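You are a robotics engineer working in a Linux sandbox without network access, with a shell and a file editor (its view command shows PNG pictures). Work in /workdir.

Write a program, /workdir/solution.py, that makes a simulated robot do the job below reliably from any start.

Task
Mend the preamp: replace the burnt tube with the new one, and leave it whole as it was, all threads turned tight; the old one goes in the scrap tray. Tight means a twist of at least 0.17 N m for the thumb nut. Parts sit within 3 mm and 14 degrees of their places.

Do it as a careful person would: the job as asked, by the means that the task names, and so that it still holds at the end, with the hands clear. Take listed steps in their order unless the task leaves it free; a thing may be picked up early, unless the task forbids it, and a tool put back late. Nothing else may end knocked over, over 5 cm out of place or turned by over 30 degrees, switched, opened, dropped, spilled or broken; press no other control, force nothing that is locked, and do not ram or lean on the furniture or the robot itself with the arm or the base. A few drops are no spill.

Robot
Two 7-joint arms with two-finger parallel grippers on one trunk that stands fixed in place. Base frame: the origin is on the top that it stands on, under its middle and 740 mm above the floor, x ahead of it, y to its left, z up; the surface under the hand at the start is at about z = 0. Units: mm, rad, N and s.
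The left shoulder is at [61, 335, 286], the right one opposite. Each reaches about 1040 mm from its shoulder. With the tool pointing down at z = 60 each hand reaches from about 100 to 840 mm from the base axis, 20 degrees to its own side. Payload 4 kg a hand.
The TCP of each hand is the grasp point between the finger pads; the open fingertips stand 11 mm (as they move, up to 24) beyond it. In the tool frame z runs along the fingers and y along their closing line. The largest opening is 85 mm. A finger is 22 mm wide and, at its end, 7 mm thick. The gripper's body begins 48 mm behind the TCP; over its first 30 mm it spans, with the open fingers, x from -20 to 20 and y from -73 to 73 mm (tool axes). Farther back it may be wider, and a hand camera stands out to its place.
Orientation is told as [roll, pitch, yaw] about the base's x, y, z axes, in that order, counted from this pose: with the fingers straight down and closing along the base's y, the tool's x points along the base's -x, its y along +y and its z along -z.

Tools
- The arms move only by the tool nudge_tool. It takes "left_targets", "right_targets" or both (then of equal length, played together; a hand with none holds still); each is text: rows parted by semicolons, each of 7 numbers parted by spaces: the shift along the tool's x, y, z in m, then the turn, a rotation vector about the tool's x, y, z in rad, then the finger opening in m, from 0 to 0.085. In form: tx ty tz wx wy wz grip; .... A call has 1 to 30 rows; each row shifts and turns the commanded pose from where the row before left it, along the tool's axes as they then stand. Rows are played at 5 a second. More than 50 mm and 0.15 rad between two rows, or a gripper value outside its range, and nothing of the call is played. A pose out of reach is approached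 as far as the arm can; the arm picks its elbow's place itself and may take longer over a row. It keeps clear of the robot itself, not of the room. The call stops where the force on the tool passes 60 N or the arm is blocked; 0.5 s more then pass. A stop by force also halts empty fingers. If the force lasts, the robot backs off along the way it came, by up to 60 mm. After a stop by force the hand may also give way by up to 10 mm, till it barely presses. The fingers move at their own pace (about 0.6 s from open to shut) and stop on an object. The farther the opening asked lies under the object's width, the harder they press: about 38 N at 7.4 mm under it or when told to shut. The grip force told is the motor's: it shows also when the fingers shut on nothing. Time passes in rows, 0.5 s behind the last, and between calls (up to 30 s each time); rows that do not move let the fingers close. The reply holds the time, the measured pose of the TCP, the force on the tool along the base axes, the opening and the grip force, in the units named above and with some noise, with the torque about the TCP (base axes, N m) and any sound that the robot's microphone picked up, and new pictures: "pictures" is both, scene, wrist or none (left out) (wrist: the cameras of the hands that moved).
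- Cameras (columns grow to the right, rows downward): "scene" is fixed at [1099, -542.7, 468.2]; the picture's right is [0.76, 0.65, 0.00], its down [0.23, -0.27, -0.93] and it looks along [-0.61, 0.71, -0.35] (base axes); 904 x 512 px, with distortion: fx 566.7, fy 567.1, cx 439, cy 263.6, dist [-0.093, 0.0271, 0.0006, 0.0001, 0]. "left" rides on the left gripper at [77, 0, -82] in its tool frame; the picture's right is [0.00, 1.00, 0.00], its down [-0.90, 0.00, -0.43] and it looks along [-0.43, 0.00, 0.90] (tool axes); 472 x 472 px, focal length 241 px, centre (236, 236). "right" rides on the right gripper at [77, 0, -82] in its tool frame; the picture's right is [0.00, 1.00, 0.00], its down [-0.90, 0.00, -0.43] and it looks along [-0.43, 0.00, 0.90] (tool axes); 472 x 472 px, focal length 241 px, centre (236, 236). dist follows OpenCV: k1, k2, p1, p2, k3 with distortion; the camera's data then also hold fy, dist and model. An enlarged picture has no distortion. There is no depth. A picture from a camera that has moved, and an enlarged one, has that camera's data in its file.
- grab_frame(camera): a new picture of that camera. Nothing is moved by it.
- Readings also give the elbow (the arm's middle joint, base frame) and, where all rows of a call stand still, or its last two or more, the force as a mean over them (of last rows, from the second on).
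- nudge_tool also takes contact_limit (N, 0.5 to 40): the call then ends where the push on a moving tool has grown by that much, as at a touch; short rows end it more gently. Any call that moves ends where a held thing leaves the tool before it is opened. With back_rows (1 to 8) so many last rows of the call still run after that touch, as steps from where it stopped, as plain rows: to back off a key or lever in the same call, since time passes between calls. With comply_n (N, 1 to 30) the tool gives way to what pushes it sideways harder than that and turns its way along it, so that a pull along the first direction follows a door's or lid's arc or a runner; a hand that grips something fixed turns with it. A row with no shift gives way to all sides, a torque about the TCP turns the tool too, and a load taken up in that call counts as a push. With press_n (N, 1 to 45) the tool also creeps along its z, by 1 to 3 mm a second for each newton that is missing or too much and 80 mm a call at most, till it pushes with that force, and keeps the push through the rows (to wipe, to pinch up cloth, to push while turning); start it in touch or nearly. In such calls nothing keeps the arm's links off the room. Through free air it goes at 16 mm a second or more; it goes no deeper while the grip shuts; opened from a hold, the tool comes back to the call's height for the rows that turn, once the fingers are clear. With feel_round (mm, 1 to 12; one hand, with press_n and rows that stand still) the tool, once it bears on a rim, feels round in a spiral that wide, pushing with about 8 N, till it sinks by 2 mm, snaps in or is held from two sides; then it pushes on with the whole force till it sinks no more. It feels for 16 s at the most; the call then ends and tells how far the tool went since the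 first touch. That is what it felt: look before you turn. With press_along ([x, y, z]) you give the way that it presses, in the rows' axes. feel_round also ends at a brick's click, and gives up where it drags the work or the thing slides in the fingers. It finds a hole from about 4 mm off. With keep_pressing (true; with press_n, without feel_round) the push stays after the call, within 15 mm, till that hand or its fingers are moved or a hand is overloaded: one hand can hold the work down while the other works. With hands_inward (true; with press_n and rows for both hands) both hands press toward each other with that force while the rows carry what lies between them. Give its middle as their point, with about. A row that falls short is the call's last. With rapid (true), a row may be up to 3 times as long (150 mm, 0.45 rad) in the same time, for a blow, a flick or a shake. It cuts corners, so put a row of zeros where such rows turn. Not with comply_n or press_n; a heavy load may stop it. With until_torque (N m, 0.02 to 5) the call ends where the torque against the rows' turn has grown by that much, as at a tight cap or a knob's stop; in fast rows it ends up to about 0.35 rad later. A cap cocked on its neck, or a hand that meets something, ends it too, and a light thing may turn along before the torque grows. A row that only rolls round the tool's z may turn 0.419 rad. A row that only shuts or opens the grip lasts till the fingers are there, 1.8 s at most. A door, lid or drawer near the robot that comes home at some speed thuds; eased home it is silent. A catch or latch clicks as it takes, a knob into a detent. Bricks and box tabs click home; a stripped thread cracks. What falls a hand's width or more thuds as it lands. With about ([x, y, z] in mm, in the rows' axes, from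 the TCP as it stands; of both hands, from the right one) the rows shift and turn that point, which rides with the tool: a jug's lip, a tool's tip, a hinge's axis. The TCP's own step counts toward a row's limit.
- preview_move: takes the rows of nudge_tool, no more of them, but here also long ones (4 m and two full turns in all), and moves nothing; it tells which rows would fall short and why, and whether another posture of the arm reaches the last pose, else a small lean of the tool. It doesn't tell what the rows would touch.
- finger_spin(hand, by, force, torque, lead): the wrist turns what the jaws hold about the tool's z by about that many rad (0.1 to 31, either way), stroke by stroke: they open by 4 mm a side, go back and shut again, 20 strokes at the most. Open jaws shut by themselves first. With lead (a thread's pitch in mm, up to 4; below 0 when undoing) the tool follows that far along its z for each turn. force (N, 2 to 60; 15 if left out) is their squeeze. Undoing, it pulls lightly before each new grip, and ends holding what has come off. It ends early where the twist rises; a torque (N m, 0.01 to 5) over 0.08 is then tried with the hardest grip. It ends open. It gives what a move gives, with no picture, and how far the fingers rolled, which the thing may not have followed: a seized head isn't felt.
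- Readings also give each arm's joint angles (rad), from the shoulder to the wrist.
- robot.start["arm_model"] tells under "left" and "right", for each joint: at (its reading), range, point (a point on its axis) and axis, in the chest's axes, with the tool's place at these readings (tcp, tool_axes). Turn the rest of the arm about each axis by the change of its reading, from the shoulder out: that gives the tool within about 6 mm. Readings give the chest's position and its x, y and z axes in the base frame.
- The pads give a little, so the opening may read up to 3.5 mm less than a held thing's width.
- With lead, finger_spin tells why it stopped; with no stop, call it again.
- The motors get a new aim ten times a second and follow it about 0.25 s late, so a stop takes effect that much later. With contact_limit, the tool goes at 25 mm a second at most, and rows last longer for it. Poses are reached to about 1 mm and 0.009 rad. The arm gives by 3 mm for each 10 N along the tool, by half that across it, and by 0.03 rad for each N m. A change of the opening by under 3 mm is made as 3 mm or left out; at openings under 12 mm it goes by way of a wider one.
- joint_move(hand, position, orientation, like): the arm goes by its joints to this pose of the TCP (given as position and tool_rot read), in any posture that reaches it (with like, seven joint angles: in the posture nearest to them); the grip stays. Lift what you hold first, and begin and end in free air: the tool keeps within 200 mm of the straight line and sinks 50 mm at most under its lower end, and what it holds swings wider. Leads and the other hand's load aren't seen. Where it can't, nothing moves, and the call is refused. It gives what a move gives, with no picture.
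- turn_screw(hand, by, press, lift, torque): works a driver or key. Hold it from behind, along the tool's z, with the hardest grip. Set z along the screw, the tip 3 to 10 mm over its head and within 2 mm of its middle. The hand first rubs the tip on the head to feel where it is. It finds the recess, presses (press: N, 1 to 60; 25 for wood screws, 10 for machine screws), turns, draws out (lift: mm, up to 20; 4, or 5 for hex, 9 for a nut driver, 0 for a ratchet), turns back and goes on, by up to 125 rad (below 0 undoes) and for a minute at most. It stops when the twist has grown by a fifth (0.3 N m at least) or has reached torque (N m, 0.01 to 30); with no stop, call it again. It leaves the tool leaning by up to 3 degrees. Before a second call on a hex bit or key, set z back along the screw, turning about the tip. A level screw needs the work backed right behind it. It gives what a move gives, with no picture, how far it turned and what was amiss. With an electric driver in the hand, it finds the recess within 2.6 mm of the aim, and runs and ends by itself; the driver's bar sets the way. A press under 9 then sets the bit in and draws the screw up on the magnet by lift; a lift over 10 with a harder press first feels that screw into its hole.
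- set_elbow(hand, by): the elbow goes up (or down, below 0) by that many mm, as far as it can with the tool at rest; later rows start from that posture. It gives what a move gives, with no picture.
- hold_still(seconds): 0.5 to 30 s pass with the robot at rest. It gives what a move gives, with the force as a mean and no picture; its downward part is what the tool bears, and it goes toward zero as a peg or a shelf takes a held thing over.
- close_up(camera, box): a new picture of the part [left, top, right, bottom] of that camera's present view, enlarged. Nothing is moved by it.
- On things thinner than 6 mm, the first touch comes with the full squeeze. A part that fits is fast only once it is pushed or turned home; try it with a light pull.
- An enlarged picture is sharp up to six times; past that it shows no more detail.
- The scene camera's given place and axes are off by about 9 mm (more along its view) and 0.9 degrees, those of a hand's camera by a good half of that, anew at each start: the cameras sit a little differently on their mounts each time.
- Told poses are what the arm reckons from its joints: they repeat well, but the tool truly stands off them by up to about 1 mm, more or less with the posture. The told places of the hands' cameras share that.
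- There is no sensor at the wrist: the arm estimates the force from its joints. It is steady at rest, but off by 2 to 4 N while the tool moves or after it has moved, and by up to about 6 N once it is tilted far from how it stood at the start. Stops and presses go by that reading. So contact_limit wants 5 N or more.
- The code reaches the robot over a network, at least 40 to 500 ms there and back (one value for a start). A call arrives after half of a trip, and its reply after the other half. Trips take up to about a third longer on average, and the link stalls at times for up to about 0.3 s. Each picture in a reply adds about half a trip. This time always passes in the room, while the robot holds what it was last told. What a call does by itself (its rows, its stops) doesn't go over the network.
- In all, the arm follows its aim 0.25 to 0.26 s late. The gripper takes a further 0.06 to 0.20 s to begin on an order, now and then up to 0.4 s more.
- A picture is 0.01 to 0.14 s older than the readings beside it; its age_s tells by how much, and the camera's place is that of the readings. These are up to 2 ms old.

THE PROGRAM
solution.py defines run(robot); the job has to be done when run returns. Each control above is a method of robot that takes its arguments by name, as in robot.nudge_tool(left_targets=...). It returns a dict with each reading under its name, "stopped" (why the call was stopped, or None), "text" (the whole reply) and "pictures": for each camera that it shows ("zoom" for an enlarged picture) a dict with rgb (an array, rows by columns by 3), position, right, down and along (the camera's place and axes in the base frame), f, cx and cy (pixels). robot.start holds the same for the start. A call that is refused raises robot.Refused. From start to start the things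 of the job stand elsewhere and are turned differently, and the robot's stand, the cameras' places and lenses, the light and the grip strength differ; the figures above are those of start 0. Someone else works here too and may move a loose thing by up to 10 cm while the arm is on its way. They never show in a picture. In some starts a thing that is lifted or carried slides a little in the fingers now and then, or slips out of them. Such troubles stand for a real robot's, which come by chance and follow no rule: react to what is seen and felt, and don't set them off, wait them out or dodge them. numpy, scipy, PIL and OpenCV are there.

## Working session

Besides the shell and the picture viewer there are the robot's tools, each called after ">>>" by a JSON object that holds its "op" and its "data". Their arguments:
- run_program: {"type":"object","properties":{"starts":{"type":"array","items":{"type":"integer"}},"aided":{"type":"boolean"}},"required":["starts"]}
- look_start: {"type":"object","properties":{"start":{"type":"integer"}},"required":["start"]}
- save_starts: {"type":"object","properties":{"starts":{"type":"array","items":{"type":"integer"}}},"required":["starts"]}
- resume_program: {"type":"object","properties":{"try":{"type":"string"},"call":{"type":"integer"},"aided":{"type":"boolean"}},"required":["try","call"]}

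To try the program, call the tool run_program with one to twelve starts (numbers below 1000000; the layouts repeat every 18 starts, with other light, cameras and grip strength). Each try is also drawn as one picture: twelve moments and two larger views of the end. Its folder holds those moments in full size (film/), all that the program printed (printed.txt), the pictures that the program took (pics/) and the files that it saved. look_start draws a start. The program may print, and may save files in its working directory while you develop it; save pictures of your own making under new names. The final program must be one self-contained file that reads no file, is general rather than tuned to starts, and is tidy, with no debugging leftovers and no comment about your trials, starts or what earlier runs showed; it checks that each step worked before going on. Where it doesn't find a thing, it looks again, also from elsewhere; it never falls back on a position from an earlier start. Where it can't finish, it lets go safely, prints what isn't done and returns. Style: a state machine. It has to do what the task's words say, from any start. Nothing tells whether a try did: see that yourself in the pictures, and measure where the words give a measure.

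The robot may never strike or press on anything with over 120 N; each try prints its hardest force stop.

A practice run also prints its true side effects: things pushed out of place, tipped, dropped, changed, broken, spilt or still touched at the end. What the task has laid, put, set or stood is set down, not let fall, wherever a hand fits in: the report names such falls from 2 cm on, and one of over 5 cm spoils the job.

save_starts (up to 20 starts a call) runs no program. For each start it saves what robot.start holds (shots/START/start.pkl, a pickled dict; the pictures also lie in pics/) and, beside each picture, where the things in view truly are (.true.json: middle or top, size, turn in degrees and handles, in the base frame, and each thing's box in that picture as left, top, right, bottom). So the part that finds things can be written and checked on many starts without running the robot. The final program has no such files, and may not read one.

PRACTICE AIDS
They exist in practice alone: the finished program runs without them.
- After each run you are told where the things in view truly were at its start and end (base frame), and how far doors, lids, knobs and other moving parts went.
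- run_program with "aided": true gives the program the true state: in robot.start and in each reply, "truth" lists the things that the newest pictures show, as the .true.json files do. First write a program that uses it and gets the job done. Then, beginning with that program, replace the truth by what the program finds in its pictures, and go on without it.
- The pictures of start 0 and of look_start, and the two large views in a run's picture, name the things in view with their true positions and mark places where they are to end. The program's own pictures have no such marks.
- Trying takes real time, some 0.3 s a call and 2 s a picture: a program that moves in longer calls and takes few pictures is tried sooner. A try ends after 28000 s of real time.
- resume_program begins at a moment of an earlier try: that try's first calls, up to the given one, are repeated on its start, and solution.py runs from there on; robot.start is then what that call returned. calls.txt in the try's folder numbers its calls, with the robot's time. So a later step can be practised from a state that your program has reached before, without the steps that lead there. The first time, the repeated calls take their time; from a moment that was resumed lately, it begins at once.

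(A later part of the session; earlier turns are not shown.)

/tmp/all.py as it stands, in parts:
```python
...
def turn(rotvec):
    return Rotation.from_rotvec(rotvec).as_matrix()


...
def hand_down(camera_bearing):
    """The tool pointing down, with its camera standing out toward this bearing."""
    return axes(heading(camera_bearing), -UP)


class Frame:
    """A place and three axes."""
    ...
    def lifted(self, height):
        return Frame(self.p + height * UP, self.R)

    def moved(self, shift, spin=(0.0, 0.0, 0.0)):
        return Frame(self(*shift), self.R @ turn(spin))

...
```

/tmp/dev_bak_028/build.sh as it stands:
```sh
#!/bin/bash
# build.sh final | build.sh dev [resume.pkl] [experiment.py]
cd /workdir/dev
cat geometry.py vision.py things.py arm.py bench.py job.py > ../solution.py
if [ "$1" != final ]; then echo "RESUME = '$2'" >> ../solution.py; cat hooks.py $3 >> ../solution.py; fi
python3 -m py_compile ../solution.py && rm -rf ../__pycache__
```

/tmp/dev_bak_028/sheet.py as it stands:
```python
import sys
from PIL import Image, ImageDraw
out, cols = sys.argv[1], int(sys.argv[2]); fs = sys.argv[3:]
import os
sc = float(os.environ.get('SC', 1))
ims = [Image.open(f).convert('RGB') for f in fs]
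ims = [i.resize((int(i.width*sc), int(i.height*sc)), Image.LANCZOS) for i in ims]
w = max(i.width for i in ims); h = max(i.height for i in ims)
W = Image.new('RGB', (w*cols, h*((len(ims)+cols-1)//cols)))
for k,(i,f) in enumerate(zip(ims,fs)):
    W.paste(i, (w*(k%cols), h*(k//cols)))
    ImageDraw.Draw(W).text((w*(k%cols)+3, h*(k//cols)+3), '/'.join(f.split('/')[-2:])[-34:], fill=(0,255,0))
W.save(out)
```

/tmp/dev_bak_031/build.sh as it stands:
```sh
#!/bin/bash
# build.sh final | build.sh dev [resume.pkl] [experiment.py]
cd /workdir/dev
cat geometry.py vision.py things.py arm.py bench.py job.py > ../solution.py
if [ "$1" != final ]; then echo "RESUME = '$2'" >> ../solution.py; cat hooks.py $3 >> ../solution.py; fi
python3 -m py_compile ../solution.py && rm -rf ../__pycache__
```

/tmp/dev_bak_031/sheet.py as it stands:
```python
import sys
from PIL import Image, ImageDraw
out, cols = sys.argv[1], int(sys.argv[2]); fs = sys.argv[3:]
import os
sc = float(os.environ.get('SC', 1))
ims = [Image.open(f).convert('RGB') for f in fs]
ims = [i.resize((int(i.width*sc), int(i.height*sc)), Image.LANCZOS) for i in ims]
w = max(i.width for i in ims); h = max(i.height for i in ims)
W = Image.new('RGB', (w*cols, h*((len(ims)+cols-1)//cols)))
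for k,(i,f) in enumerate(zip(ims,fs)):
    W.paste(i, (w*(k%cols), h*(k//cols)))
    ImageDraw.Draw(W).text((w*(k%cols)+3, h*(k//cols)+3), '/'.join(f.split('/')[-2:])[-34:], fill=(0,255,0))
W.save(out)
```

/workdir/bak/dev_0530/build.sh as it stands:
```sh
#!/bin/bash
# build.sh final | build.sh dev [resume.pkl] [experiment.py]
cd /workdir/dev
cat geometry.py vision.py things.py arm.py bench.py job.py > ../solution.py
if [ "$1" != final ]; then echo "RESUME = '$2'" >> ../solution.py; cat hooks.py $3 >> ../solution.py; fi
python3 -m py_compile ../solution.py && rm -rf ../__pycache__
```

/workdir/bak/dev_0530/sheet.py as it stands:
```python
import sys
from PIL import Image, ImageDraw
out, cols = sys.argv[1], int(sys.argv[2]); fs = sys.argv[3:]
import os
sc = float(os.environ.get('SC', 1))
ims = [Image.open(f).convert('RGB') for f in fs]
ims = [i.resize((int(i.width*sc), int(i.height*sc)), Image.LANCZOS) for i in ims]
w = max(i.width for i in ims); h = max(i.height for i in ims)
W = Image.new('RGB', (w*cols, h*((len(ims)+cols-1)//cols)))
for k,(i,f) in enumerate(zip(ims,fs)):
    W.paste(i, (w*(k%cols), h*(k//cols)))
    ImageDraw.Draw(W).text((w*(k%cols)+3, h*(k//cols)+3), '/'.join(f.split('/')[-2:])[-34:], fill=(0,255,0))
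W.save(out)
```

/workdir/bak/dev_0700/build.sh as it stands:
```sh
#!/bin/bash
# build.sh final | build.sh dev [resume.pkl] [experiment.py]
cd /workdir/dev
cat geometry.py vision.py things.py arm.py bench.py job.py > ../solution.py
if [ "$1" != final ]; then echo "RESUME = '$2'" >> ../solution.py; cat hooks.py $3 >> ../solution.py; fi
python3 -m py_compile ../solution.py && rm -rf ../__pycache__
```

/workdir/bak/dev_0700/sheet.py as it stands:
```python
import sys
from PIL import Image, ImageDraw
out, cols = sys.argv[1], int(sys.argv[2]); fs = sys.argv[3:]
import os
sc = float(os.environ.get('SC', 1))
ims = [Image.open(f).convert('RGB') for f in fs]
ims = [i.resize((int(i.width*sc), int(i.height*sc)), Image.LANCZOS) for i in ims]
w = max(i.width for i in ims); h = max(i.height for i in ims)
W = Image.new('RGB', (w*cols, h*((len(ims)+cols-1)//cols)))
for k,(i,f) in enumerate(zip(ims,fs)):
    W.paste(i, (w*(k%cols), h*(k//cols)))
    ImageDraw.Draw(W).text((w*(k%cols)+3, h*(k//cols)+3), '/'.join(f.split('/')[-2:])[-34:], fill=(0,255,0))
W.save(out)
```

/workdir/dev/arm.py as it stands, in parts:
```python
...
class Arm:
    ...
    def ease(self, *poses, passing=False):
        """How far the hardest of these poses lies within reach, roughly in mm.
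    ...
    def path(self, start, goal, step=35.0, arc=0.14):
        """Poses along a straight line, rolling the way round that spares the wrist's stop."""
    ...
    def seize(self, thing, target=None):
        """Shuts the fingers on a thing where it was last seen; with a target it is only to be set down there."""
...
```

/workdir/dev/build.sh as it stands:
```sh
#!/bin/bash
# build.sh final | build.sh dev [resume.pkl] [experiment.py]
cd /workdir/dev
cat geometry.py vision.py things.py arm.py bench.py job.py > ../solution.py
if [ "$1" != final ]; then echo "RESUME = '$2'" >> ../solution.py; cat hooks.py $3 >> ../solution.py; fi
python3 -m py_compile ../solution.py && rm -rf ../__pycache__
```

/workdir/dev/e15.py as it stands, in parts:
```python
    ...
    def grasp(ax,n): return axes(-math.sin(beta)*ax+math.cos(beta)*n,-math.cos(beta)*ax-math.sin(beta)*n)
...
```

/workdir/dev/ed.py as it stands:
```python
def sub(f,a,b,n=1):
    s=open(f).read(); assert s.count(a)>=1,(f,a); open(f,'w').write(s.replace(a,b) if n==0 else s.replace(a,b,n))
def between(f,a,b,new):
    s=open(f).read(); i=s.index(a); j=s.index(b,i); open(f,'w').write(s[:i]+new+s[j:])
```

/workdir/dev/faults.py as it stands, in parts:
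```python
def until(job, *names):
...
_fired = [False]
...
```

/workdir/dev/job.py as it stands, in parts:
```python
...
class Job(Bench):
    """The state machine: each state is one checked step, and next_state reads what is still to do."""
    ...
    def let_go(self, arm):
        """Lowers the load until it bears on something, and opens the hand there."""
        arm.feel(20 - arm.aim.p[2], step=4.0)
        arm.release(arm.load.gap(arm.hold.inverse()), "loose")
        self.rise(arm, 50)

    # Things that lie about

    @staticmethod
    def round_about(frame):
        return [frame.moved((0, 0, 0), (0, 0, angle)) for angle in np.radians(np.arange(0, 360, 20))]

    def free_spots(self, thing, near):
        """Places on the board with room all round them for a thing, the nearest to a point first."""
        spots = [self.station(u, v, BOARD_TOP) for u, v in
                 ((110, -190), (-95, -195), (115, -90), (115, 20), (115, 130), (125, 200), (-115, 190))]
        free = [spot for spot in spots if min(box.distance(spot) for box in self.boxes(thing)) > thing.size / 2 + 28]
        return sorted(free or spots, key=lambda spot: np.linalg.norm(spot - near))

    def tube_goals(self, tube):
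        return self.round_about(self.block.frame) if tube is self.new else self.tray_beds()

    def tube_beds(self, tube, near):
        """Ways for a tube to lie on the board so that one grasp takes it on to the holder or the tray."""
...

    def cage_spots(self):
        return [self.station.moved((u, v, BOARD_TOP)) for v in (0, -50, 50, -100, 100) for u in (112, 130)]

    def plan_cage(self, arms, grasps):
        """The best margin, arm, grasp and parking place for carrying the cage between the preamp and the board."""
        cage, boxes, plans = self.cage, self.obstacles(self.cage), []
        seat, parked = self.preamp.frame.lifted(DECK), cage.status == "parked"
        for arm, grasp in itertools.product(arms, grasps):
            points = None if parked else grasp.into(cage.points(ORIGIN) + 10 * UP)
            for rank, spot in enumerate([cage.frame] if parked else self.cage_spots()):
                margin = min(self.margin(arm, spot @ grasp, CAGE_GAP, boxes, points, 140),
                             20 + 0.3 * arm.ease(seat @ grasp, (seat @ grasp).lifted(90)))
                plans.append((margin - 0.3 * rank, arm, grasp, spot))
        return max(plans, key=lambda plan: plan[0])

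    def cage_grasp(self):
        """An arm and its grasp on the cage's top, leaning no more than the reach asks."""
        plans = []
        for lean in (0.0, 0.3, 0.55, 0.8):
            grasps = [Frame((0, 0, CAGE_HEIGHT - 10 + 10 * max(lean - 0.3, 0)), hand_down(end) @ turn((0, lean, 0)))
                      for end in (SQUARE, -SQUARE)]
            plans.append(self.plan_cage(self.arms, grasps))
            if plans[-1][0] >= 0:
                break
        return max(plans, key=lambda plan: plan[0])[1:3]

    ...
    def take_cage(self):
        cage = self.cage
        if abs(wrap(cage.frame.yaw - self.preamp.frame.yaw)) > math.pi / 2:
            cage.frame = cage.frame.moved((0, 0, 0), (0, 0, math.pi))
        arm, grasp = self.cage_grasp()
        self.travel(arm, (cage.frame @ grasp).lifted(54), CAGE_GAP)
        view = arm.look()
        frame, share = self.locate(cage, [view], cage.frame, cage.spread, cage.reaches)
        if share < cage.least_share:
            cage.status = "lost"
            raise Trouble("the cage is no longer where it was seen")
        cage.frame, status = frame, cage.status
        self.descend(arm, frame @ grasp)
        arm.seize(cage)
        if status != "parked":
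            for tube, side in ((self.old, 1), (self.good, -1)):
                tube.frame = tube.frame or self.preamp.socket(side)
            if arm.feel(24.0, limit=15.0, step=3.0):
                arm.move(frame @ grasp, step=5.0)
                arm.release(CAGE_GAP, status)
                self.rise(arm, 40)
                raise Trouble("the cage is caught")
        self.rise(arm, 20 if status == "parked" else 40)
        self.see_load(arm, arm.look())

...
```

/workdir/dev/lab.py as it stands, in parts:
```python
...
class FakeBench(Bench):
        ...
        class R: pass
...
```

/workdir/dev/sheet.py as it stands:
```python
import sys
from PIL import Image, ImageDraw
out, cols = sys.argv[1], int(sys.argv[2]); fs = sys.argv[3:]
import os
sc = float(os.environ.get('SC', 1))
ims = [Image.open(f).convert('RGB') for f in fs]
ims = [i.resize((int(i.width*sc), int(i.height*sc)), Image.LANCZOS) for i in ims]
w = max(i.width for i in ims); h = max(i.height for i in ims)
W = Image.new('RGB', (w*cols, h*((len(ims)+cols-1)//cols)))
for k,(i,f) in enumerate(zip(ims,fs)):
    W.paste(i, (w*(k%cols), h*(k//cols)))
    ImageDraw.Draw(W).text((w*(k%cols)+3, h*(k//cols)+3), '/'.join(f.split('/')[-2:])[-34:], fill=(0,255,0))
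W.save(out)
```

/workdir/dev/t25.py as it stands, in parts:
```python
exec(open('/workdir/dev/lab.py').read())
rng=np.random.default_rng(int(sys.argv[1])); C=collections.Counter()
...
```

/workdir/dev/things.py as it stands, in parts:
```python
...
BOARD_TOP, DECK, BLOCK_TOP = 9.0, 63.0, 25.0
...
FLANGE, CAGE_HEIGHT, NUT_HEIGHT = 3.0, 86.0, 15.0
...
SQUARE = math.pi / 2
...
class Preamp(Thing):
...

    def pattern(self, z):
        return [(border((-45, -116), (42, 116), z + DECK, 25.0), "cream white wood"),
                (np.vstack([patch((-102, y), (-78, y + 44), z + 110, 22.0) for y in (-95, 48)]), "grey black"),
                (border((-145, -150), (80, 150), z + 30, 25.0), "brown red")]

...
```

```bash
cd /workdir/runs; cat 061_start147/log.txt | cut -c1-140; echo; cat 062_start148/log.txt | cut -c1-140; echo; head -14 063_start144/log.txt | cut -c1-140; SC=0.9 python3 ../dev/sheet.py /tmp/a.png 3 $(ls 061_start147/f*see_preamp* | head -1) $(ls 063_start144/f*see_preamp* | head -1) $(ls 064_start145/f*see_preamp* | head -1) $(ls 062_start148/f*pick_up* | head -2) $(ls 060_start144/f*see_preamp* | tail -6 | head -1)
```

```text
c195 t574 take_cage
   fit001 v001 take_cage:cage 0.94 [-0.16  0.03  0.02]
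   fit002 v002 see_load:cage 0.94 [-0.2  0.1  1.3] [-0.1  0.1 -0.2] 
c206 t588 fit_cage left
   fit003 v003 see_load:cage 0.91 [-0.1 -0.1  0.1] [ 0.  0. -0.] 
   fit004 v003 see_preamp:preamp 0.00 [0. 0. 0.]
   !! c208 the preamp is not where it was
c208 t592 refind_preamp
   fit005 v004 refind_preamp:preamp 1.00 [-2.11  0.29  0.49]
c211 t601 put_away left
   fit006 v005 see_load:cage 0.85 [0.  0.  0.1] [-0. -0. -0.] 
   c216 left [667.1  62.6  90.3] [-1.   1.1  1.1] 49.9  stopped in row 8 (left hand): touch
c218 t617 take_cage
   fit007 v006 take_cage:cage 0.75 [ 0.4  -0.67  0.34]
   fit008 v007 see_load:cage 0.99 [ 0.2 -0.   4.2] [0.2 0.4 0.4] SLID
c229 t635 fit_cage left
   fit009 v008 see_load:cage 0.92 [-0.  -0.   0.2] [0.1 0.  0.1] 
   fit010 v008 see_preamp:preamp 1.00 [-0.48  0.21 -0.51]
   fit011 v009 see_load:cage 0.99 [-0.  -0.1  0.1] [0.1 0.  0.1] 
   fit012 v009 see_preamp:preamp 1.00 [ 0.33 -0.14 -0.16]
   c239 left [554.9  10.7 142.9] [-0.4  0.5  1.5] 49.9  stopped in row 18 (left hand): touch
c241 t654 take_nut right thumb nut
reached take_nut
end c243 t659 [('cage', 'fitted'), ('new tube', 'plugged'), ('good tube', 'plugged'), ('burnt tube', 'scrapped'), ('right thumb nut', 'parke

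c123 t418 fetch_nut left thumb nut
   fit001 v002 recognise:left_thumb_nut 0.86 [-4.   2.8  4.9] [ -3.4 -90.3  -3.4] 
   fit002 v003 pick_up:left_thumb_nut 0.96 [-0.23  0.14 -0.38 -0.04  0.12]
   fit003 v003 pick_up:left_thumb_nut 0.78 [ 0.36 -0.2   0.23  0.2   0.3 ]
   !! c137 the fingers did not shut on the left thumb nut
c137 t459 fetch_nut left thumb nut
   fit004 v005 recognise:left_thumb_nut 0.95 [ 0.5 -0.8  3.8] [-35.7 -85.  -35.6] 
   fit005 v006 pick_up:left_thumb_nut 0.85 [1.03 0.58 0.4  0.34 1.62]
   fit006 v006 pick_up:left_thumb_nut 0.82 [-0.24 -0.36 -0.15 -0.08 -1.68]
c151 t492 set_down left
   fit007 v007 see_load:left_thumb_nut 0.86 [-1.8  0.3  1. ] [-0.  -0.9  0. ] 
   c157 left [441.9 150.7  36.4] [-0.3  0.9  0.9] 14.8  stopped in row 10 (left hand): touch
c159 t510 refind_nut left thumb nut
   fit008 v009 recognise:left_thumb_nut 0.91 [-4.2  4.5  4.9] [ 90.  -52.4  90.7] 
c164 t520 fetch_nut left thumb nut
   fit009 v011 recognise:left_thumb_nut 0.91 [-3.9  4.1  4.9] [ 89.9 -52.5  90.7] 
   fit010 v012 pick_up:left_thumb_nut 0.71 [-0.53  0.91  1.03  0.72 -0.92]
   fit011 v012 pick_up:left_thumb_nut 0.46 [-0.15 -0.   -0.27 -0.65  0.18]
c180 t585 set_down right
   fit012 v013 see_load:left_thumb_nut 1.00 [-0.6  0.3 -0.3] [-0.   0.7  0. ] 
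   c184 right [670.  -33.9  31.6] [1.5 1.  3.3] 24.4  stopped in row 10 (right hand): touch
c186 t598 refind_nut left thumb nut
   fit013 v015 recognise:left_thumb_nut 0.84 [-0.6  0.3 -0.9] [-0.7  0.7  0. ] 
c191 t607 take_cage
reached take_cage
end c194 t634 [('cage', 'fitted'), ('new tube', 'standing'), ('good tube', 'plugged'), ('burnt tube', 'plugged'), ('right thumb nut', 'parke

c182 t545 take_cage
   fit001 v001 take_cage:cage 0.80 [ 0.27 -1.15 -0.29]
   fit002 v002 see_load:cage 0.77 [-0.5 -0.  -2.3] [-0.   0.5 -0.1] 
c192 t563 fit_cage left
   fit003 v003 see_load:cage 0.84 [-0.4 -0.1  0.7] [-0.   0.3  0. ] 
   fit004 v003 see_preamp:preamp 0.00 [0. 0. 0.]
   !! c194 the preamp is not where it was
c194 t566 refind_preamp
   fit005 v004 refind_preamp:preamp 1.00 [-1.9  -0.26  0.33]
c198 t577 put_away left
   fit006 v005 see_load:cage 0.84 [ 0.3 -0.   3.2] [0.  2.4 0.2] 
   c204 left [667.6   8.9  90.4] [0.2 1.5 1.1] 49.9  stopped in row 10 (left hand): touch
c206 t594 take_cage
   fit007 v006 take_cage:cage 0.99 [0.78 0.37 0.21]
```

View /tmp/a.png

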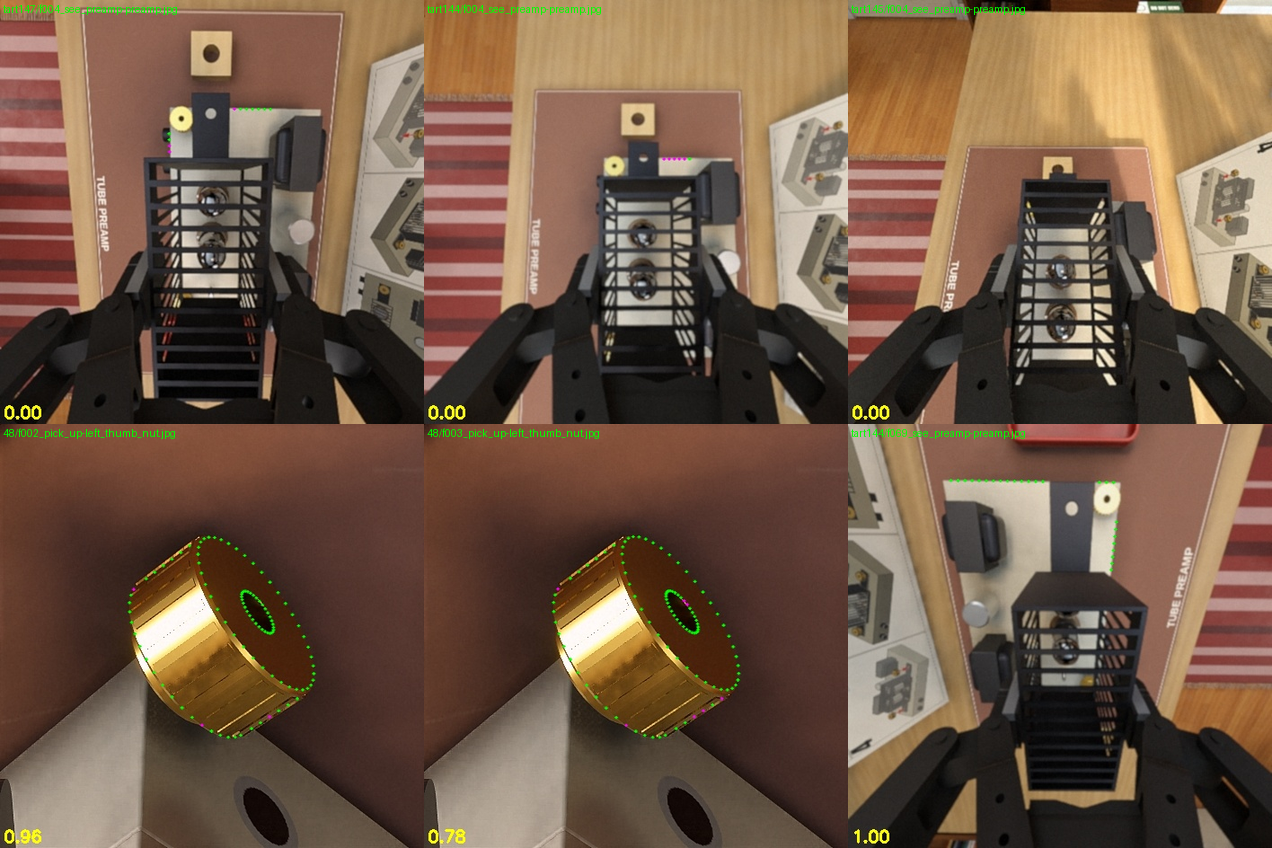

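```bash
cd /workdir/dev; cat > /tmp/e.py <<'E'
import sys; sys.path.insert(0,'/workdir/dev')
from ed import *
sub('things.py','''    def pattern(self, z):
        grille, around''','''    @staticmethod
    def top_grasps(lean=0.0):
        """Grasps across its top with the camera toward either end."""
        middle = (0, 0, CAGE_HEIGHT - 10 + 10 * max(lean - 0.3, 0))
        return [Frame(middle, hand_down(end) @ turn((0, lean, 0))) for end in (SQUARE, -SQUARE)]

    def pattern(self, z):
        grille, around''')
between('job.py','''    def cage_spots(self):''','''    def plan_cage''','''    def cage_spots(self):
        """Parking places in front of the preamp from which an upright hand can lift the cage again."""
        spots = [self.station.moved((u, v, BOARD_TOP)) for v in (0, -50, 50, -100, 100) for u in (112, 130)]
        return [spot for spot in spots if any(arm.ease((spot @ grasp).lifted(140)) > 5 for arm, grasp
                                              in itertools.product(self.arms, self.cage.top_grasps()))] or spots

''')
between('job.py','''        plans = []
        for lean in (0.0, 0.3''','''            if plans[-1][0] >= 0:''','''        plans = []
        for lean in (0.0, 0.3, 0.55, 0.8):
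            plans.append(self.plan_cage(self.arms, self.cage.top_grasps(lean)))
''')
sub('job.py','''        arm.seize(cage)
''','''        arm.seize(cage)
        arm.regrasp = grasp.R[2, 2] > -0.99  # From a leaning hand the cage hides the preamp.
''')
E
python3 /tmp/e.py; python3 t25.py 1 | tail -13
cat > c1.py <<'E'
def leaner(lean):
    def go(job):
        old = Job.cage_grasp
        def cage_grasp(self):
            Job.cage_grasp = old
            return self.plan_cage(self.arms, self.cage.top_grasps(lean))[1:3]
        Job.cage_grasp = cage_grasp; _fired[0] = True; until(job, 'take_nut')
    return go
def plain(*ends):
    def go(job):
        _fired[0] = True; until(job, *ends)
    return go
CASES = {('060_start144', 182): leaner(0.55), ('060_start145', 194): leaner(0.8), ('060_start147', 195): plain('take_nut')}
E
./build.sh dev "" "faults.py c1.py"
```

```text
[555. -40.] right lean 0.00 margin 29 [ 112. -100.    9.] back right lean 0.00 margin 30
   none [ 177.94 -158.09    9.  ] 0.13 right 0.55 m -51 ease 26 -1 seat 109
[555.  10.] left lean 0.00 margin 26 [112. 100.   9.] back left lean 0.00 margin 27
   none [ 85.76 125.85   9.  ] -0.03 right 0.8 m -1 ease 98 78 seat 119
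[555.  60.] left lean 0.00 margin 30 [112. 100.   9.] back left lean 0.00 margin 31
   none [192.06 128.71   9.  ] -0.22 right 0.8 m -53 ease 14 -3 seat 120
[555. 110.] left lean 0.00 margin 32 [112. 100.   9.] back left lean 0.00 margin 33
   none [ 87.28 122.77   9.  ] 0.10 right 0.8 m -5 ease 27 9 seat 113
[505.  10.] left lean 0.00 margin 32 [112.  50.   9.] back left lean 0.00 margin 33
   none [ 88.63 127.07   9.  ] -0.02 right 0.8 m -1 ease 107 117 seat 108
[505.  60.] left lean 0.00 margin 33 [112.   0.   9.] back left lean 0.00 margin 33
[456.  46.] left lean 0.00 margin 33 [112.   0.   9.] back left lean 0.00 margin 33
[((0.0, np.True_), 311), ((0.3, np.True_), 72), ((0.55, np.False_), 1), ((0.55, np.True_), 24), ((0.8, np.False_), 4), ((0.8, np.True_), 8)]
```

>>> {"op": "resume_program", "data": {"try": "060_start147", "call": 195}}

```text
start 147: the program ran to its end; ended at 640 s after 42 calls; force stops 0; side effects: none; picture: runs/065_start147/film.png
truly, at the start (base frame, mm): tube cage middle [555.0, 10.0, 106.0], turned 90.0 degrees; tube middle [555.0, -15.0, 96.0], turned 90.0 degrees; tube middle [463.0, -213.0, 24.0], turned -141.0 degrees; thumb nut middle [555.0, -84.0, 73.0], turned 90.0 degrees; thumb nut middle [555.0, 104.0, 73.0], turned 90.0 degrees; burnt tube middle [555.0, 35.0, 96.0], turned 90.0 degrees; scrap tray top [560.0, 225.0, 13.0], turned 90.0 degrees; preamp leaflet middle [250.0, 20.0, 133.0], turned 90.0 degrees; tube preamp middle [527.0, 10.0, 61.0], turned 90.0 degrees
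truly, at the end (base frame, mm): tube cage middle [555.0, 11.0, 106.0], turned 90.0 degrees; tube middle [555.0, -15.0, 96.0], turned 90.0 degrees; tube middle [555.0, 35.0, 96.0], turned 91.0 degrees; thumb nut middle [590.0, -99.0, 71.0], turned 56.0 degrees; thumb nut middle [590.0, 119.0, 71.0], turned -16.0 degrees; burnt tube middle [566.0, 227.0, 28.0], turned -93.0 degrees; scrap tray top [560.0, 225.0, 13.0], turned 90.0 degrees; teal band shirt middle [351.0, 581.0, 35.0], its own corners (two of the hem, then the upper outer ends) [[291.0, 557.0, 1.0], [341.0, 604.0, 1.0], [457.0, 571.0, 1.0], [375.0, 542.0, 1.0]], the middle of its top edge [367.0, 560.0, 77.0], 17% lying open; scrap tray middle [560.0, 225.0, 20.0], turned 90.0 degrees
```

>>> {"op": "resume_program", "data": {"try": "060_start144", "call": 182}}

```text
start 144: the program ran to its end; ended at 612 s after 41 calls; force stops 0; side effects: none; picture: runs/066_start144/film.png
truly, at the start (base frame, mm): tube cage middle [555.0, 10.0, 106.0], turned 90.0 degrees; tube middle [555.0, -15.0, 96.0], turned 90.0 degrees; tube middle [584.0, -240.0, 24.0], turned -90.0 degrees; thumb nut middle [555.0, -84.0, 73.0], turned 90.0 degrees; thumb nut middle [555.0, 104.0, 73.0], turned 90.0 degrees; burnt tube middle [555.0, 35.0, 96.0], turned 90.0 degrees; scrap tray top [560.0, 225.0, 13.0], turned 90.0 degrees; preamp leaflet middle [250.0, 20.0, 133.0], turned 90.0 degrees; tube preamp middle [527.0, 10.0, 61.0], turned 90.0 degrees; scrap tray middle [560.0, 225.0, 20.0], turned 90.0 degrees
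truly, at the end (base frame, mm): tube cage middle [555.0, 11.0, 106.0], turned 90.0 degrees; tube middle [555.0, -15.0, 96.0], turned 90.0 degrees; tube middle [555.0, 35.0, 96.0], turned 93.0 degrees; thumb nut middle [590.0, -100.0, 71.0], turned 56.0 degrees; thumb nut middle [591.0, 119.0, 71.0], turned -150.0 degrees; burnt tube middle [561.0, 219.0, 28.0], turned -92.0 degrees; scrap tray top [560.0, 225.0, 13.0], turned 90.0 degrees; teal band shirt middle [351.0, 581.0, 35.0], its own corners (two of the hem, then the upper outer ends) [[291.0, 557.0, 1.0], [341.0, 604.0, 1.0], [457.0, 571.0, 1.0], [375.0, 542.0, 1.0]], the middle of its top edge [367.0, 560.0, 77.0], 17% lying open; scrap tray middle [560.0, 225.0, 20.0], turned 90.0 degrees
```

>>> {"op": "resume_program", "data": {"try": "060_start145", "call": 194}}

```text
start 145: the program ran to its end; ended at 710 s after 37 calls; force stops 0; side effects: none; picture: runs/067_start145/film.png
truly, at the start (base frame, mm): tube cage middle [555.0, 60.0, 106.0], turned 90.0 degrees; tube middle [555.0, 35.0, 96.0], turned 90.0 degrees; tube middle [599.0, -233.0, 19.0], turned -156.0 degrees; thumb nut middle [555.0, -34.0, 73.0], turned 90.0 degrees; thumb nut middle [555.0, 154.0, 73.0], turned 90.0 degrees; burnt tube middle [555.0, 85.0, 96.0], turned 90.0 degrees; scrap tray top [560.0, 275.0, 13.0], turned 90.0 degrees; preamp leaflet middle [250.0, 70.0, 133.0], turned 90.0 degrees; scrap tray middle [560.0, 275.0, 20.0], turned 90.0 degrees; tube preamp middle [527.0, 60.0, 61.0], turned 90.0 degrees; brown work board middle [560.0, 70.0, 13.0], turned 90.0 degrees
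truly, at the end (base frame, mm): tube cage middle [555.0, 61.0, 106.0], turned 90.0 degrees; tube middle [554.0, 35.0, 96.0], turned 90.0 degrees; tube middle [554.0, 85.0, 96.0], turned 91.0 degrees; thumb nut middle [588.0, -50.0, 71.0], turned 55.0 degrees; thumb nut middle [588.0, 169.0, 71.0], turned -16.0 degrees; burnt tube middle [562.0, 274.0, 28.0], turned -93.0 degrees; scrap tray top [560.0, 275.0, 13.0], turned 90.0 degrees; teal band shirt middle [351.0, 631.0, 35.0], its own corners (two of the hem, then the upper outer ends) [[291.0, 607.0, 1.0], [342.0, 654.0, 1.0], [457.0, 620.0, 1.0], [376.0, 592.0, 1.0]], the middle of its top edge [367.0, 610.0, 77.0], 17% lying open; scrap tray middle [560.0, 275.0, 20.0], turned 90.0 degrees
```

```bash
cd /workdir/dev; ./build.sh dev; grep -h '!!' ../runs/0[2-6]*/log.txt | sed 's/c[0-9]* //' | sort | uniq -c | sort -rn | head -20
```

```text
     18    !! the left hand did not get to its pose: it fell short
     14    !! the cage is nowhere to be seen
     13    !! the preamp is not where it was
     11    !! the right hand did not get to its pose: it fell short
     10    !! the fingers find no room round the burnt tube
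      9    !! the new tube did not go into the socket
      8    !! there is no free way for the right hand
      8    !! the cage has left the fingers
      7    !! there is no free way for the left hand
      7    !! the right thumb nut does not come off
      7    !! the new tube is nowhere to be seen
      7    !! the new tube is no longer where it was seen
      7    !! the left hand cannot look there
      6    !! the right thumb nut is not seen on its stud
      6    !! the new tube does not go down into its place
      5    !! the scrap tray is nowhere to be seen
      5    !! the right thumb nut is no longer where it was seen
      5    !! the fingers find no room round the left thumb nut
      3    !! the right thumb nut has left the fingers
      3    !! the new tube's key stripe is not seen
```

>>> {"op": "run_program", "data": {"starts": [155,156,157,158,159,160,161,162,163,164,165,166]}}

```text
start 155: the program ran to its end; ended at 1101 s after 325 calls; force stops 0; side effects: none; picture: runs/068_start155/film.png
truly, at the start (base frame, mm): tube cage middle [456.0, 46.0, 106.0], turned 135.0 degrees; tube middle [474.0, 28.0, 96.0], turned 135.0 degrees; tube middle [643.0, -178.0, 15.0], turned -122.0 degrees; thumb nut middle [523.0, -21.0, 73.0], turned 135.0 degrees; thumb nut middle [390.0, 112.0, 73.0], turned 135.0 degrees; burnt tube middle [438.0, 64.0, 96.0], turned 135.0 degrees; scrap tray top [308.0, 202.0, 13.0], turned 135.0 degrees; preamp leaflet middle [234.0, -162.0, 133.0], turned 135.0 degrees; scrap tray middle [308.0, 202.0, 20.0], turned 135.0 degrees; tube preamp middle [436.0, 26.0, 61.0], turned 135.0 degrees; brown work board middle [453.0, 57.0, 13.0], turned 135.0 degrees
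truly, at the end (base frame, mm): tube cage middle [458.0, 46.0, 106.0], turned 135.0 degrees; tube middle [474.0, 29.0, 96.0], turned 135.0 degrees; tube middle [439.0, 64.0, 96.0], turned 136.0 degrees; thumb nut middle [523.0, -20.0, 73.0], turned 121.0 degrees; thumb nut middle [390.0, 113.0, 73.0], turned -13.0 degrees; burnt tube middle [310.0, 204.0, 28.0], turned -43.0 degrees; scrap tray top [307.0, 202.0, 13.0], turned 135.0 degrees
The preamp is mended.

start 156: the program ran to its end; ended at 1031 s after 335 calls; force stops 0; side effects: none; picture: runs/068_start156/film.png
truly, at the start (base frame, mm): tube cage middle [505.0, 60.0, 106.0], turned 90.0 degrees; tube middle [505.0, 35.0, 96.0], turned 90.0 degrees; tube middle [454.0, -102.0, 24.0], turned -58.0 degrees; thumb nut middle [505.0, -34.0, 73.0], turned 90.0 degrees; thumb nut middle [505.0, 154.0, 73.0], turned 90.0 degrees; burnt tube middle [505.0, 85.0, 96.0], turned 90.0 degrees; scrap tray top [510.0, 275.0, 13.0], turned 90.0 degrees; preamp leaflet middle [200.0, 69.0, 133.0], turned 90.0 degrees; tube preamp middle [477.0, 60.0, 61.0], turned 90.0 degrees; scrap tray middle [510.0, 275.0, 20.0], turned 90.0 degrees
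truly, at the end (base frame, mm): tube cage middle [506.0, 60.0, 106.0], turned 90.0 degrees; tube middle [505.0, 35.0, 96.0], turned 90.0 degrees; tube middle [506.0, 85.0, 96.0], turned 90.0 degrees; thumb nut middle [505.0, -34.0, 73.0], turned -6.0 degrees; thumb nut middle [506.0, 154.0, 73.0], turned -69.0 degrees; burnt tube middle [511.0, 277.0, 28.0], turned -86.0 degrees; scrap tray top [510.0, 275.0, 13.0], turned 90.0 degrees; scrap tray middle [510.0, 275.0, 20.0], turned 90.0 degrees; teal band shirt middle [301.0, 631.0, 35.0], its own corners (two of the hem, then the upper outer ends) [[241.0, 607.0, 1.0], [292.0, 654.0, 1.0], [407.0, 620.0, 1.0], [326.0, 592.0, 1.0]], the middle of its top edge [317.0, 610.0, 77.0], 17% lying open
take_cage: the cage has left the fingers
fit_cage: the cage has left the fingers
The preamp is mended.

start 157: the program ran to its end; ended at 982 s after 321 calls; force stops 0; side effects: none; picture: runs/068_start157/film.png
truly, at the start (base frame, mm): tube cage middle [505.0, 60.0, 106.0], turned 90.0 degrees; tube middle [505.0, 35.0, 96.0], turned 90.0 degrees; tube middle [414.0, -157.0, 24.0], turned -33.0 degrees; thumb nut middle [505.0, -34.0, 73.0], turned 90.0 degrees; thumb nut middle [505.0, 154.0, 73.0], turned 90.0 degrees; burnt tube middle [505.0, 85.0, 96.0], turned 90.0 degrees; scrap tray top [510.0, 275.0, 13.0], turned 90.0 degrees; preamp leaflet middle [200.0, 69.0, 133.0], turned 90.0 degrees; tube preamp middle [477.0, 60.0, 61.0], turned 90.0 degrees; scrap tray middle [510.0, 275.0, 20.0], turned 90.0 degrees
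truly, at the end (base frame, mm): tube cage middle [506.0, 60.0, 106.0], turned 90.0 degrees; tube middle [506.0, 35.0, 96.0], turned 90.0 degrees; tube middle [506.0, 85.0, 96.0], turned 91.0 degrees; thumb nut middle [505.0, -34.0, 73.0], turned -69.0 degrees; thumb nut middle [506.0, 154.0, 73.0], turned 22.0 degrees; burnt tube middle [509.0, 271.0, 28.0], turned -86.0 degrees; scrap tray top [510.0, 275.0, 13.0], turned 90.0 degrees; scrap tray middle [510.0, 275.0, 20.0], turned 90.0 degrees; teal band shirt middle [301.0, 631.0, 35.0], its own corners (two of the hem, then the upper outer ends) [[241.0, 607.0, 1.0], [292.0, 654.0, 1.0], [407.0, 620.0, 1.0], [326.0, 592.0, 1.0]], the middle of its top edge [317.0, 610.0, 77.0], 17% lying open
set_down: the new tube has slid in the fingers so far that the arm has no room
The preamp is mended.

start 158: the program ran to its end; ended at 1055 s after 338 calls; force stops 0; side effects: none; picture: runs/068_start158/film.png
truly, at the start (base frame, mm): tube cage middle [555.0, 10.0, 106.0], turned 90.0 degrees; tube middle [555.0, -15.0, 96.0], turned 90.0 degrees; tube middle [504.0, -214.0, 24.0], turned 151.0 degrees; thumb nut middle [555.0, -84.0, 73.0], turned 90.0 degrees; thumb nut middle [555.0, 104.0, 73.0], turned 90.0 degrees; burnt tube middle [555.0, 35.0, 96.0], turned 90.0 degrees; scrap tray top [560.0, 225.0, 13.0], turned 90.0 degrees; preamp leaflet middle [250.0, 20.0, 133.0], turned 90.0 degrees; tube preamp middle [527.0, 10.0, 61.0], turned 90.0 degrees
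truly, at the end (base frame, mm): tube cage middle [556.0, 11.0, 106.0], turned 90.0 degrees; tube middle [555.0, -15.0, 96.0], turned 90.0 degrees; tube middle [556.0, 35.0, 96.0], turned 89.0 degrees; thumb nut middle [555.0, -84.0, 73.0], turned -153.0 degrees; thumb nut middle [556.0, 104.0, 73.0], turned -42.0 degrees; burnt tube middle [566.0, 227.0, 28.0], turned -93.0 degrees; scrap tray top [560.0, 225.0, 13.0], turned 90.0 degrees; teal band shirt middle [351.0, 581.0, 35.0], its own corners (two of the hem, then the upper outer ends) [[291.0, 557.0, 1.0], [342.0, 604.0, 1.0], [457.0, 570.0, 1.0], [376.0, 542.0, 1.0]], the middle of its top edge [367.0, 560.0, 77.0], 17% lying open; scrap tray middle [560.0, 225.0, 20.0], turned 90.0 degrees
The preamp is mended.

start 159: the program ran to its end; ended at 1034 s after 307 calls; force stops 0; side effects: none; picture: runs/068_start159/film.png
truly, at the start (base frame, mm): tube cage middle [505.0, 10.0, 106.0], turned 90.0 degrees; tube middle [505.0, -15.0, 96.0], turned 90.0 degrees; tube middle [554.0, -276.0, 19.0], turned -85.0 degrees; thumb nut middle [505.0, -84.0, 73.0], turned 90.0 degrees; thumb nut middle [505.0, 104.0, 73.0], turned 90.0 degrees; burnt tube middle [505.0, 35.0, 96.0], turned 90.0 degrees; scrap tray top [510.0, 225.0, 13.0], turned 90.0 degrees; tube preamp middle [477.0, 10.0, 61.0], turned 90.0 degrees; preamp leaflet middle [200.0, 20.0, 133.0], turned 90.0 degrees; brown work board middle [510.0, 20.0, 13.0], turned 90.0 degrees; scrap tray middle [510.0, 225.0, 20.0], turned 90.0 degrees
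truly, at the end (base frame, mm): tube cage middle [504.0, 10.0, 106.0], turned 90.0 degrees; tube middle [504.0, -15.0, 96.0], turned 90.0 degrees; tube middle [505.0, 35.0, 96.0], turned 91.0 degrees; thumb nut middle [504.0, -84.0, 73.0], turned -138.0 degrees; thumb nut middle [505.0, 104.0, 73.0], turned -126.0 degrees; burnt tube middle [509.0, 223.0, 28.0], turned -86.0 degrees; teal band shirt middle [301.0, 581.0, 35.0], its own corners (two of the hem, then the upper outer ends) [[241.0, 557.0, 1.0], [291.0, 604.0, 1.0], [407.0, 571.0, 1.0], [325.0, 542.0, 1.0]], the middle of its top edge [317.0, 560.0, 77.0], 17% lying open; scrap tray middle [509.0, 225.0, 20.0], turned 90.0 degrees
The preamp is mended.

start 160: the program ran to its end; ended at 1029 s after 316 calls; force stops 0; side effects: none; picture: runs/068_start160/film.png
truly, at the start (base frame, mm): tube cage middle [555.0, 10.0, 106.0], turned 90.0 degrees; tube middle [555.0, -15.0, 96.0], turned 90.0 degrees; tube middle [472.0, -225.0, 24.0], turned 49.0 degrees; thumb nut middle [555.0, -84.0, 73.0], turned 90.0 degrees; thumb nut middle [555.0, 104.0, 73.0], turned 90.0 degrees; burnt tube middle [555.0, 35.0, 96.0], turned 90.0 degrees; scrap tray top [552.0, 202.0, 13.0], turned -87.0 degrees; preamp leaflet middle [250.0, 20.0, 133.0], turned 90.0 degrees; scrap tray middle [552.0, 202.0, 20.0], turned -87.0 degrees; tube preamp middle [527.0, 10.0, 61.0], turned 90.0 degrees; brown work board middle [560.0, 20.0, 13.0], turned 90.0 degrees
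truly, at the end (base frame, mm): tube cage middle [555.0, 11.0, 106.0], turned 90.0 degrees; tube middle [555.0, -15.0, 96.0], turned 90.0 degrees; tube middle [555.0, 35.0, 96.0], turned 88.0 degrees; thumb nut middle [555.0, -84.0, 73.0], turned 136.0 degrees; thumb nut middle [555.0, 104.0, 73.0], turned -122.0 degrees; burnt tube middle [551.0, 202.0, 28.0], turned -75.0 degrees; scrap tray top [552.0, 202.0, 13.0], turned -87.0 degrees; teal band shirt middle [351.0, 581.0, 35.0], its own corners (two of the hem, then the upper outer ends) [[291.0, 557.0, 1.0], [342.0, 604.0, 1.0], [457.0, 570.0, 1.0], [376.0, 542.0, 1.0]], the middle of its top edge [367.0, 560.0, 77.0], 17% lying open; scrap tray middle [552.0, 202.0, 20.0], turned -87.0 degrees
The preamp is mended.

start 161: the program ran to its end; ended at 989 s after 319 calls; force stops 0; side effects: none; picture: runs/068_start161/film.png
truly, at the start (base frame, mm): tube cage middle [456.0, 46.0, 106.0], turned 135.0 degrees; tube middle [474.0, 28.0, 96.0], turned 135.0 degrees; tube middle [686.0, -161.0, 15.0], turned -46.0 degrees; thumb nut middle [523.0, -21.0, 73.0], turned 135.0 degrees; thumb nut middle [390.0, 112.0, 73.0], turned 135.0 degrees; burnt tube middle [438.0, 64.0, 96.0], turned 135.0 degrees; scrap tray top [308.0, 202.0, 13.0], turned 135.0 degrees; preamp leaflet middle [234.0, -162.0, 133.0], turned 135.0 degrees; tube preamp middle [436.0, 26.0, 61.0], turned 135.0 degrees; scrap tray middle [308.0, 202.0, 20.0], turned 135.0 degrees; brown work board middle [453.0, 57.0, 13.0], turned 135.0 degrees
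truly, at the end (base frame, mm): tube cage middle [457.0, 47.0, 106.0], turned 135.0 degrees; tube middle [474.0, 29.0, 96.0], turned 135.0 degrees; tube middle [439.0, 64.0, 96.0], turned 136.0 degrees; thumb nut middle [523.0, -20.0, 73.0], turned 36.0 degrees; thumb nut middle [390.0, 113.0, 73.0], turned -10.0 degrees; burnt tube middle [316.0, 190.0, 28.0], turned -43.0 degrees
take_cage: the cage is no longer where it was seen
The preamp is mended.

start 162: the program ran to its end; ended at 1077 s after 341 calls; force stops 0; side effects: none; picture: runs/068_start162/film.png
truly, at the start (base frame, mm): tube cage middle [555.0, 10.0, 106.0], turned 90.0 degrees; tube middle [555.0, -15.0, 96.0], turned 90.0 degrees; tube middle [584.0, -240.0, 24.0], turned -90.0 degrees; thumb nut middle [555.0, -84.0, 73.0], turned 90.0 degrees; thumb nut middle [555.0, 104.0, 73.0], turned 90.0 degrees; burnt tube middle [555.0, 35.0, 96.0], turned 90.0 degrees; scrap tray top [560.0, 225.0, 13.0], turned 90.0 degrees; preamp leaflet middle [250.0, 20.0, 133.0], turned 90.0 degrees; tube preamp middle [527.0, 10.0, 61.0], turned 90.0 degrees; scrap tray middle [560.0, 225.0, 20.0], turned 90.0 degrees; brown work board middle [560.0, 20.0, 13.0], turned 90.0 degrees
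truly, at the end (base frame, mm): tube cage middle [556.0, 11.0, 106.0], turned 90.0 degrees; tube middle [556.0, -15.0, 96.0], turned 90.0 degrees; tube middle [556.0, 35.0, 96.0], turned 91.0 degrees; thumb nut middle [556.0, -84.0, 73.0], turned 91.0 degrees; thumb nut middle [556.0, 104.0, 73.0], turned -122.0 degrees; burnt tube middle [564.0, 218.0, 28.0], turned -92.0 degrees; scrap tray top [560.0, 225.0, 13.0], turned 90.0 degrees; teal band shirt middle [351.0, 581.0, 35.0], its own corners (two of the hem, then the upper outer ends) [[291.0, 557.0, 1.0], [342.0, 604.0, 1.0], [457.0, 570.0, 1.0], [376.0, 542.0, 1.0]], the middle of its top edge [367.0, 560.0, 77.0], 17% lying open; scrap tray middle [560.0, 225.0, 20.0], turned 90.0 degrees
The preamp is mended.

start 163: the program ran to its end; ended at 1050 s after 323 calls; force stops 0; side effects: none; picture: runs/068_start163/film.png
truly, at the start (base frame, mm): tube cage middle [555.0, 60.0, 106.0], turned 90.0 degrees; tube middle [555.0, 35.0, 96.0], turned 90.0 degrees; tube middle [599.0, -233.0, 19.0], turned -156.0 degrees; thumb nut middle [555.0, -34.0, 73.0], turned 90.0 degrees; thumb nut middle [555.0, 154.0, 73.0], turned 90.0 degrees; burnt tube middle [555.0, 85.0, 96.0], turned 90.0 degrees; scrap tray top [560.0, 275.0, 13.0], turned 90.0 degrees; preamp leaflet middle [250.0, 70.0, 133.0], turned 90.0 degrees; tube preamp middle [527.0, 60.0, 61.0], turned 90.0 degrees; scrap tray middle [560.0, 275.0, 20.0], turned 90.0 degrees; brown work board middle [560.0, 70.0, 13.0], turned 90.0 degrees
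truly, at the end (base frame, mm): tube cage middle [557.0, 60.0, 106.0], turned 90.0 degrees; tube middle [556.0, 35.0, 96.0], turned 90.0 degrees; tube middle [556.0, 85.0, 96.0], turned 88.0 degrees; thumb nut middle [556.0, -34.0, 73.0], turned -143.0 degrees; thumb nut middle [556.0, 154.0, 73.0], turned -117.0 degrees; burnt tube middle [564.0, 276.0, 28.0], turned -92.0 degrees; scrap tray top [560.0, 275.0, 13.0], turned 90.0 degrees; teal band shirt middle [351.0, 631.0, 35.0], its own corners (two of the hem, then the upper outer ends) [[291.0, 607.0, 1.0], [341.0, 654.0, 1.0], [457.0, 621.0, 1.0], [375.0, 592.0, 1.0]], the middle of its top edge [367.0, 610.0, 77.0], 17% lying open; scrap tray middle [560.0, 275.0, 20.0], turned 90.0 degrees
take_cage: the cage is no longer where it was seen
The preamp is mended.

start 164: the program ran to its end; ended at 743 s after 277 calls; force stops 0; side effects: preamp cage on the floor; picture: runs/068_start164/film.png
truly, at the start (base frame, mm): tube cage middle [555.0, 10.0, 106.0], turned 90.0 degrees; tube middle [555.0, -15.0, 96.0], turned 90.0 degrees; tube middle [522.0, -169.0, 24.0], turned -12.0 degrees; thumb nut middle [555.0, -84.0, 73.0], turned 90.0 degrees; thumb nut middle [555.0, 104.0, 73.0], turned 90.0 degrees; burnt tube middle [555.0, 35.0, 96.0], turned 90.0 degrees; scrap tray top [560.0, 225.0, 13.0], turned 90.0 degrees; preamp leaflet middle [250.0, 20.0, 133.0], turned 90.0 degrees; tube preamp middle [527.0, 10.0, 61.0], turned 90.0 degrees; brown work board middle [560.0, 20.0, 13.0], turned 90.0 degrees
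truly, at the end (base frame, mm): tube cage middle [859.0, 118.0, -710.0], turned 89.0 degrees; tube middle [555.0, -15.0, 96.0], turned 90.0 degrees; tube middle [558.0, -188.0, 54.0], turned -91.0 degrees; thumb nut middle [591.0, -100.0, 71.0], turned 55.0 degrees; thumb nut middle [589.0, 119.0, 71.0], turned 49.0 degrees; burnt tube middle [555.0, 35.0, 96.0], turned 90.0 degrees; scrap tray top [560.0, 225.0, 13.0], turned 90.0 degrees; teal band shirt middle [351.0, 581.0, 35.0], its own corners (two of the hem, then the upper outer ends) [[291.0, 557.0, 1.0], [341.0, 604.0, 1.0], [457.0, 571.0, 1.0], [375.0, 542.0, 1.0]], the middle of its top edge [367.0, 560.0, 77.0], 17% lying open; scrap tray middle [560.0, 225.0, 20.0], turned 90.0 degrees
park_cage: the cage has left the fingers
refind_cage: the cage is nowhere to be seen
refind_cage: the cage is nowhere to be seen
refind_cage: the cage is nowhere to be seen
refind_cage: the cage is nowhere to be seen
refind_cage: the cage is nowhere to be seen
Not done: the burnt tube is plugged, not scrapped; the new tube is standing, not plugged; the cage is lost, not fitted; the right thumb nut is parked, not tight; the left thumb nut is parked, not tight.

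start 165: the program ran to its end; ended at 907 s after 350 calls; force stops 0; side effects: preamp tube1 broken; picture: runs/068_start165/film.png
truly, at the start (base frame, mm): tube cage middle [555.0, 10.0, 106.0], turned 90.0 degrees; tube middle [555.0, -15.0, 96.0], turned 90.0 degrees; tube middle [463.0, -213.0, 24.0], turned -141.0 degrees; thumb nut middle [555.0, -84.0, 73.0], turned 90.0 degrees; thumb nut middle [555.0, 104.0, 73.0], turned 90.0 degrees; burnt tube middle [555.0, 35.0, 96.0], turned 90.0 degrees; scrap tray top [560.0, 225.0, 13.0], turned 90.0 degrees; preamp leaflet middle [250.0, 20.0, 133.0], turned 90.0 degrees; tube preamp middle [527.0, 10.0, 61.0], turned 90.0 degrees; scrap tray middle [560.0, 225.0, 20.0], turned 90.0 degrees; brown work board middle [560.0, 20.0, 13.0], turned 90.0 degrees
truly, at the end (base frame, mm): tube cage middle [666.0, 109.0, 52.0], turned 89.0 degrees; tube middle [555.0, -15.0, 96.0], turned 90.0 degrees; thumb nut middle [589.0, -101.0, 71.0], turned 56.0 degrees; thumb nut middle [591.0, 120.0, 71.0], turned -156.0 degrees; burnt tube middle [564.0, 228.0, 28.0], turned -92.0 degrees; scrap tray top [560.0, 225.0, 13.0], turned 90.0 degrees; teal band shirt middle [351.0, 581.0, 35.0], its own corners (two of the hem, then the upper outer ends) [[291.0, 557.0, 1.0], [342.0, 604.0, 1.0], [457.0, 570.0, 1.0], [376.0, 542.0, 1.0]], the middle of its top edge [367.0, 560.0, 77.0], 17% lying open; scrap tray middle [560.0, 225.0, 20.0], turned 90.0 degrees
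take_new_tube: the new tube does not stand where it was left
refind_tube: the new tube is nowhere to be seen
refind_tube: the new tube is nowhere to be seen
refind_tube: the new tube is nowhere to be seen
refind_tube: the new tube is nowhere to be seen
refind_tube: the new tube is nowhere to be seen
Not done: the new tube is lost, not plugged; the cage is parked, not fitted; the right thumb nut is parked, not tight; the left thumb nut is parked, not tight.

start 166: the program ran to its end; ended at 1039 s after 318 calls; force stops 0; side effects: none; picture: runs/068_start166/film.png
truly, at the start (base frame, mm): tube cage middle [555.0, -40.0, 106.0], turned 90.0 degrees; tube middle [555.0, -65.0, 96.0], turned 90.0 degrees; tube middle [507.0, -346.0, 15.0], turned -96.0 degrees; thumb nut middle [555.0, -134.0, 73.0], turned 90.0 degrees; thumb nut middle [555.0, 54.0, 73.0], turned 90.0 degrees; burnt tube middle [555.0, -15.0, 96.0], turned 90.0 degrees; scrap tray top [560.0, 175.0, 13.0], turned 90.0 degrees; preamp leaflet middle [250.0, -30.0, 133.0], turned 90.0 degrees; tube preamp middle [527.0, -40.0, 61.0], turned 90.0 degrees
truly, at the end (base frame, mm): tube cage middle [555.0, -40.0, 106.0], turned 89.0 degrees; tube middle [556.0, -65.0, 96.0], turned 90.0 degrees; tube middle [556.0, -15.0, 96.0], turned 90.0 degrees; thumb nut middle [555.0, -134.0, 73.0], turned -69.0 degrees; thumb nut middle [556.0, 54.0, 73.0], turned 4.0 degrees; burnt tube middle [563.0, 174.0, 28.0], turned -93.0 degrees; scrap tray top [560.0, 175.0, 13.0], turned 90.0 degrees; teal band shirt middle [351.0, 531.0, 35.0], its own corners (two of the hem, then the upper outer ends) [[291.0, 507.0, 1.0], [342.0, 554.0, 1.0], [457.0, 520.0, 1.0], [376.0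, 492.0, 1.0]], the middle of its top edge [367.0, 510.0, 77.0], 17% lying open
fit_cage: the cage has left the fingers
The preamp is mended.
```

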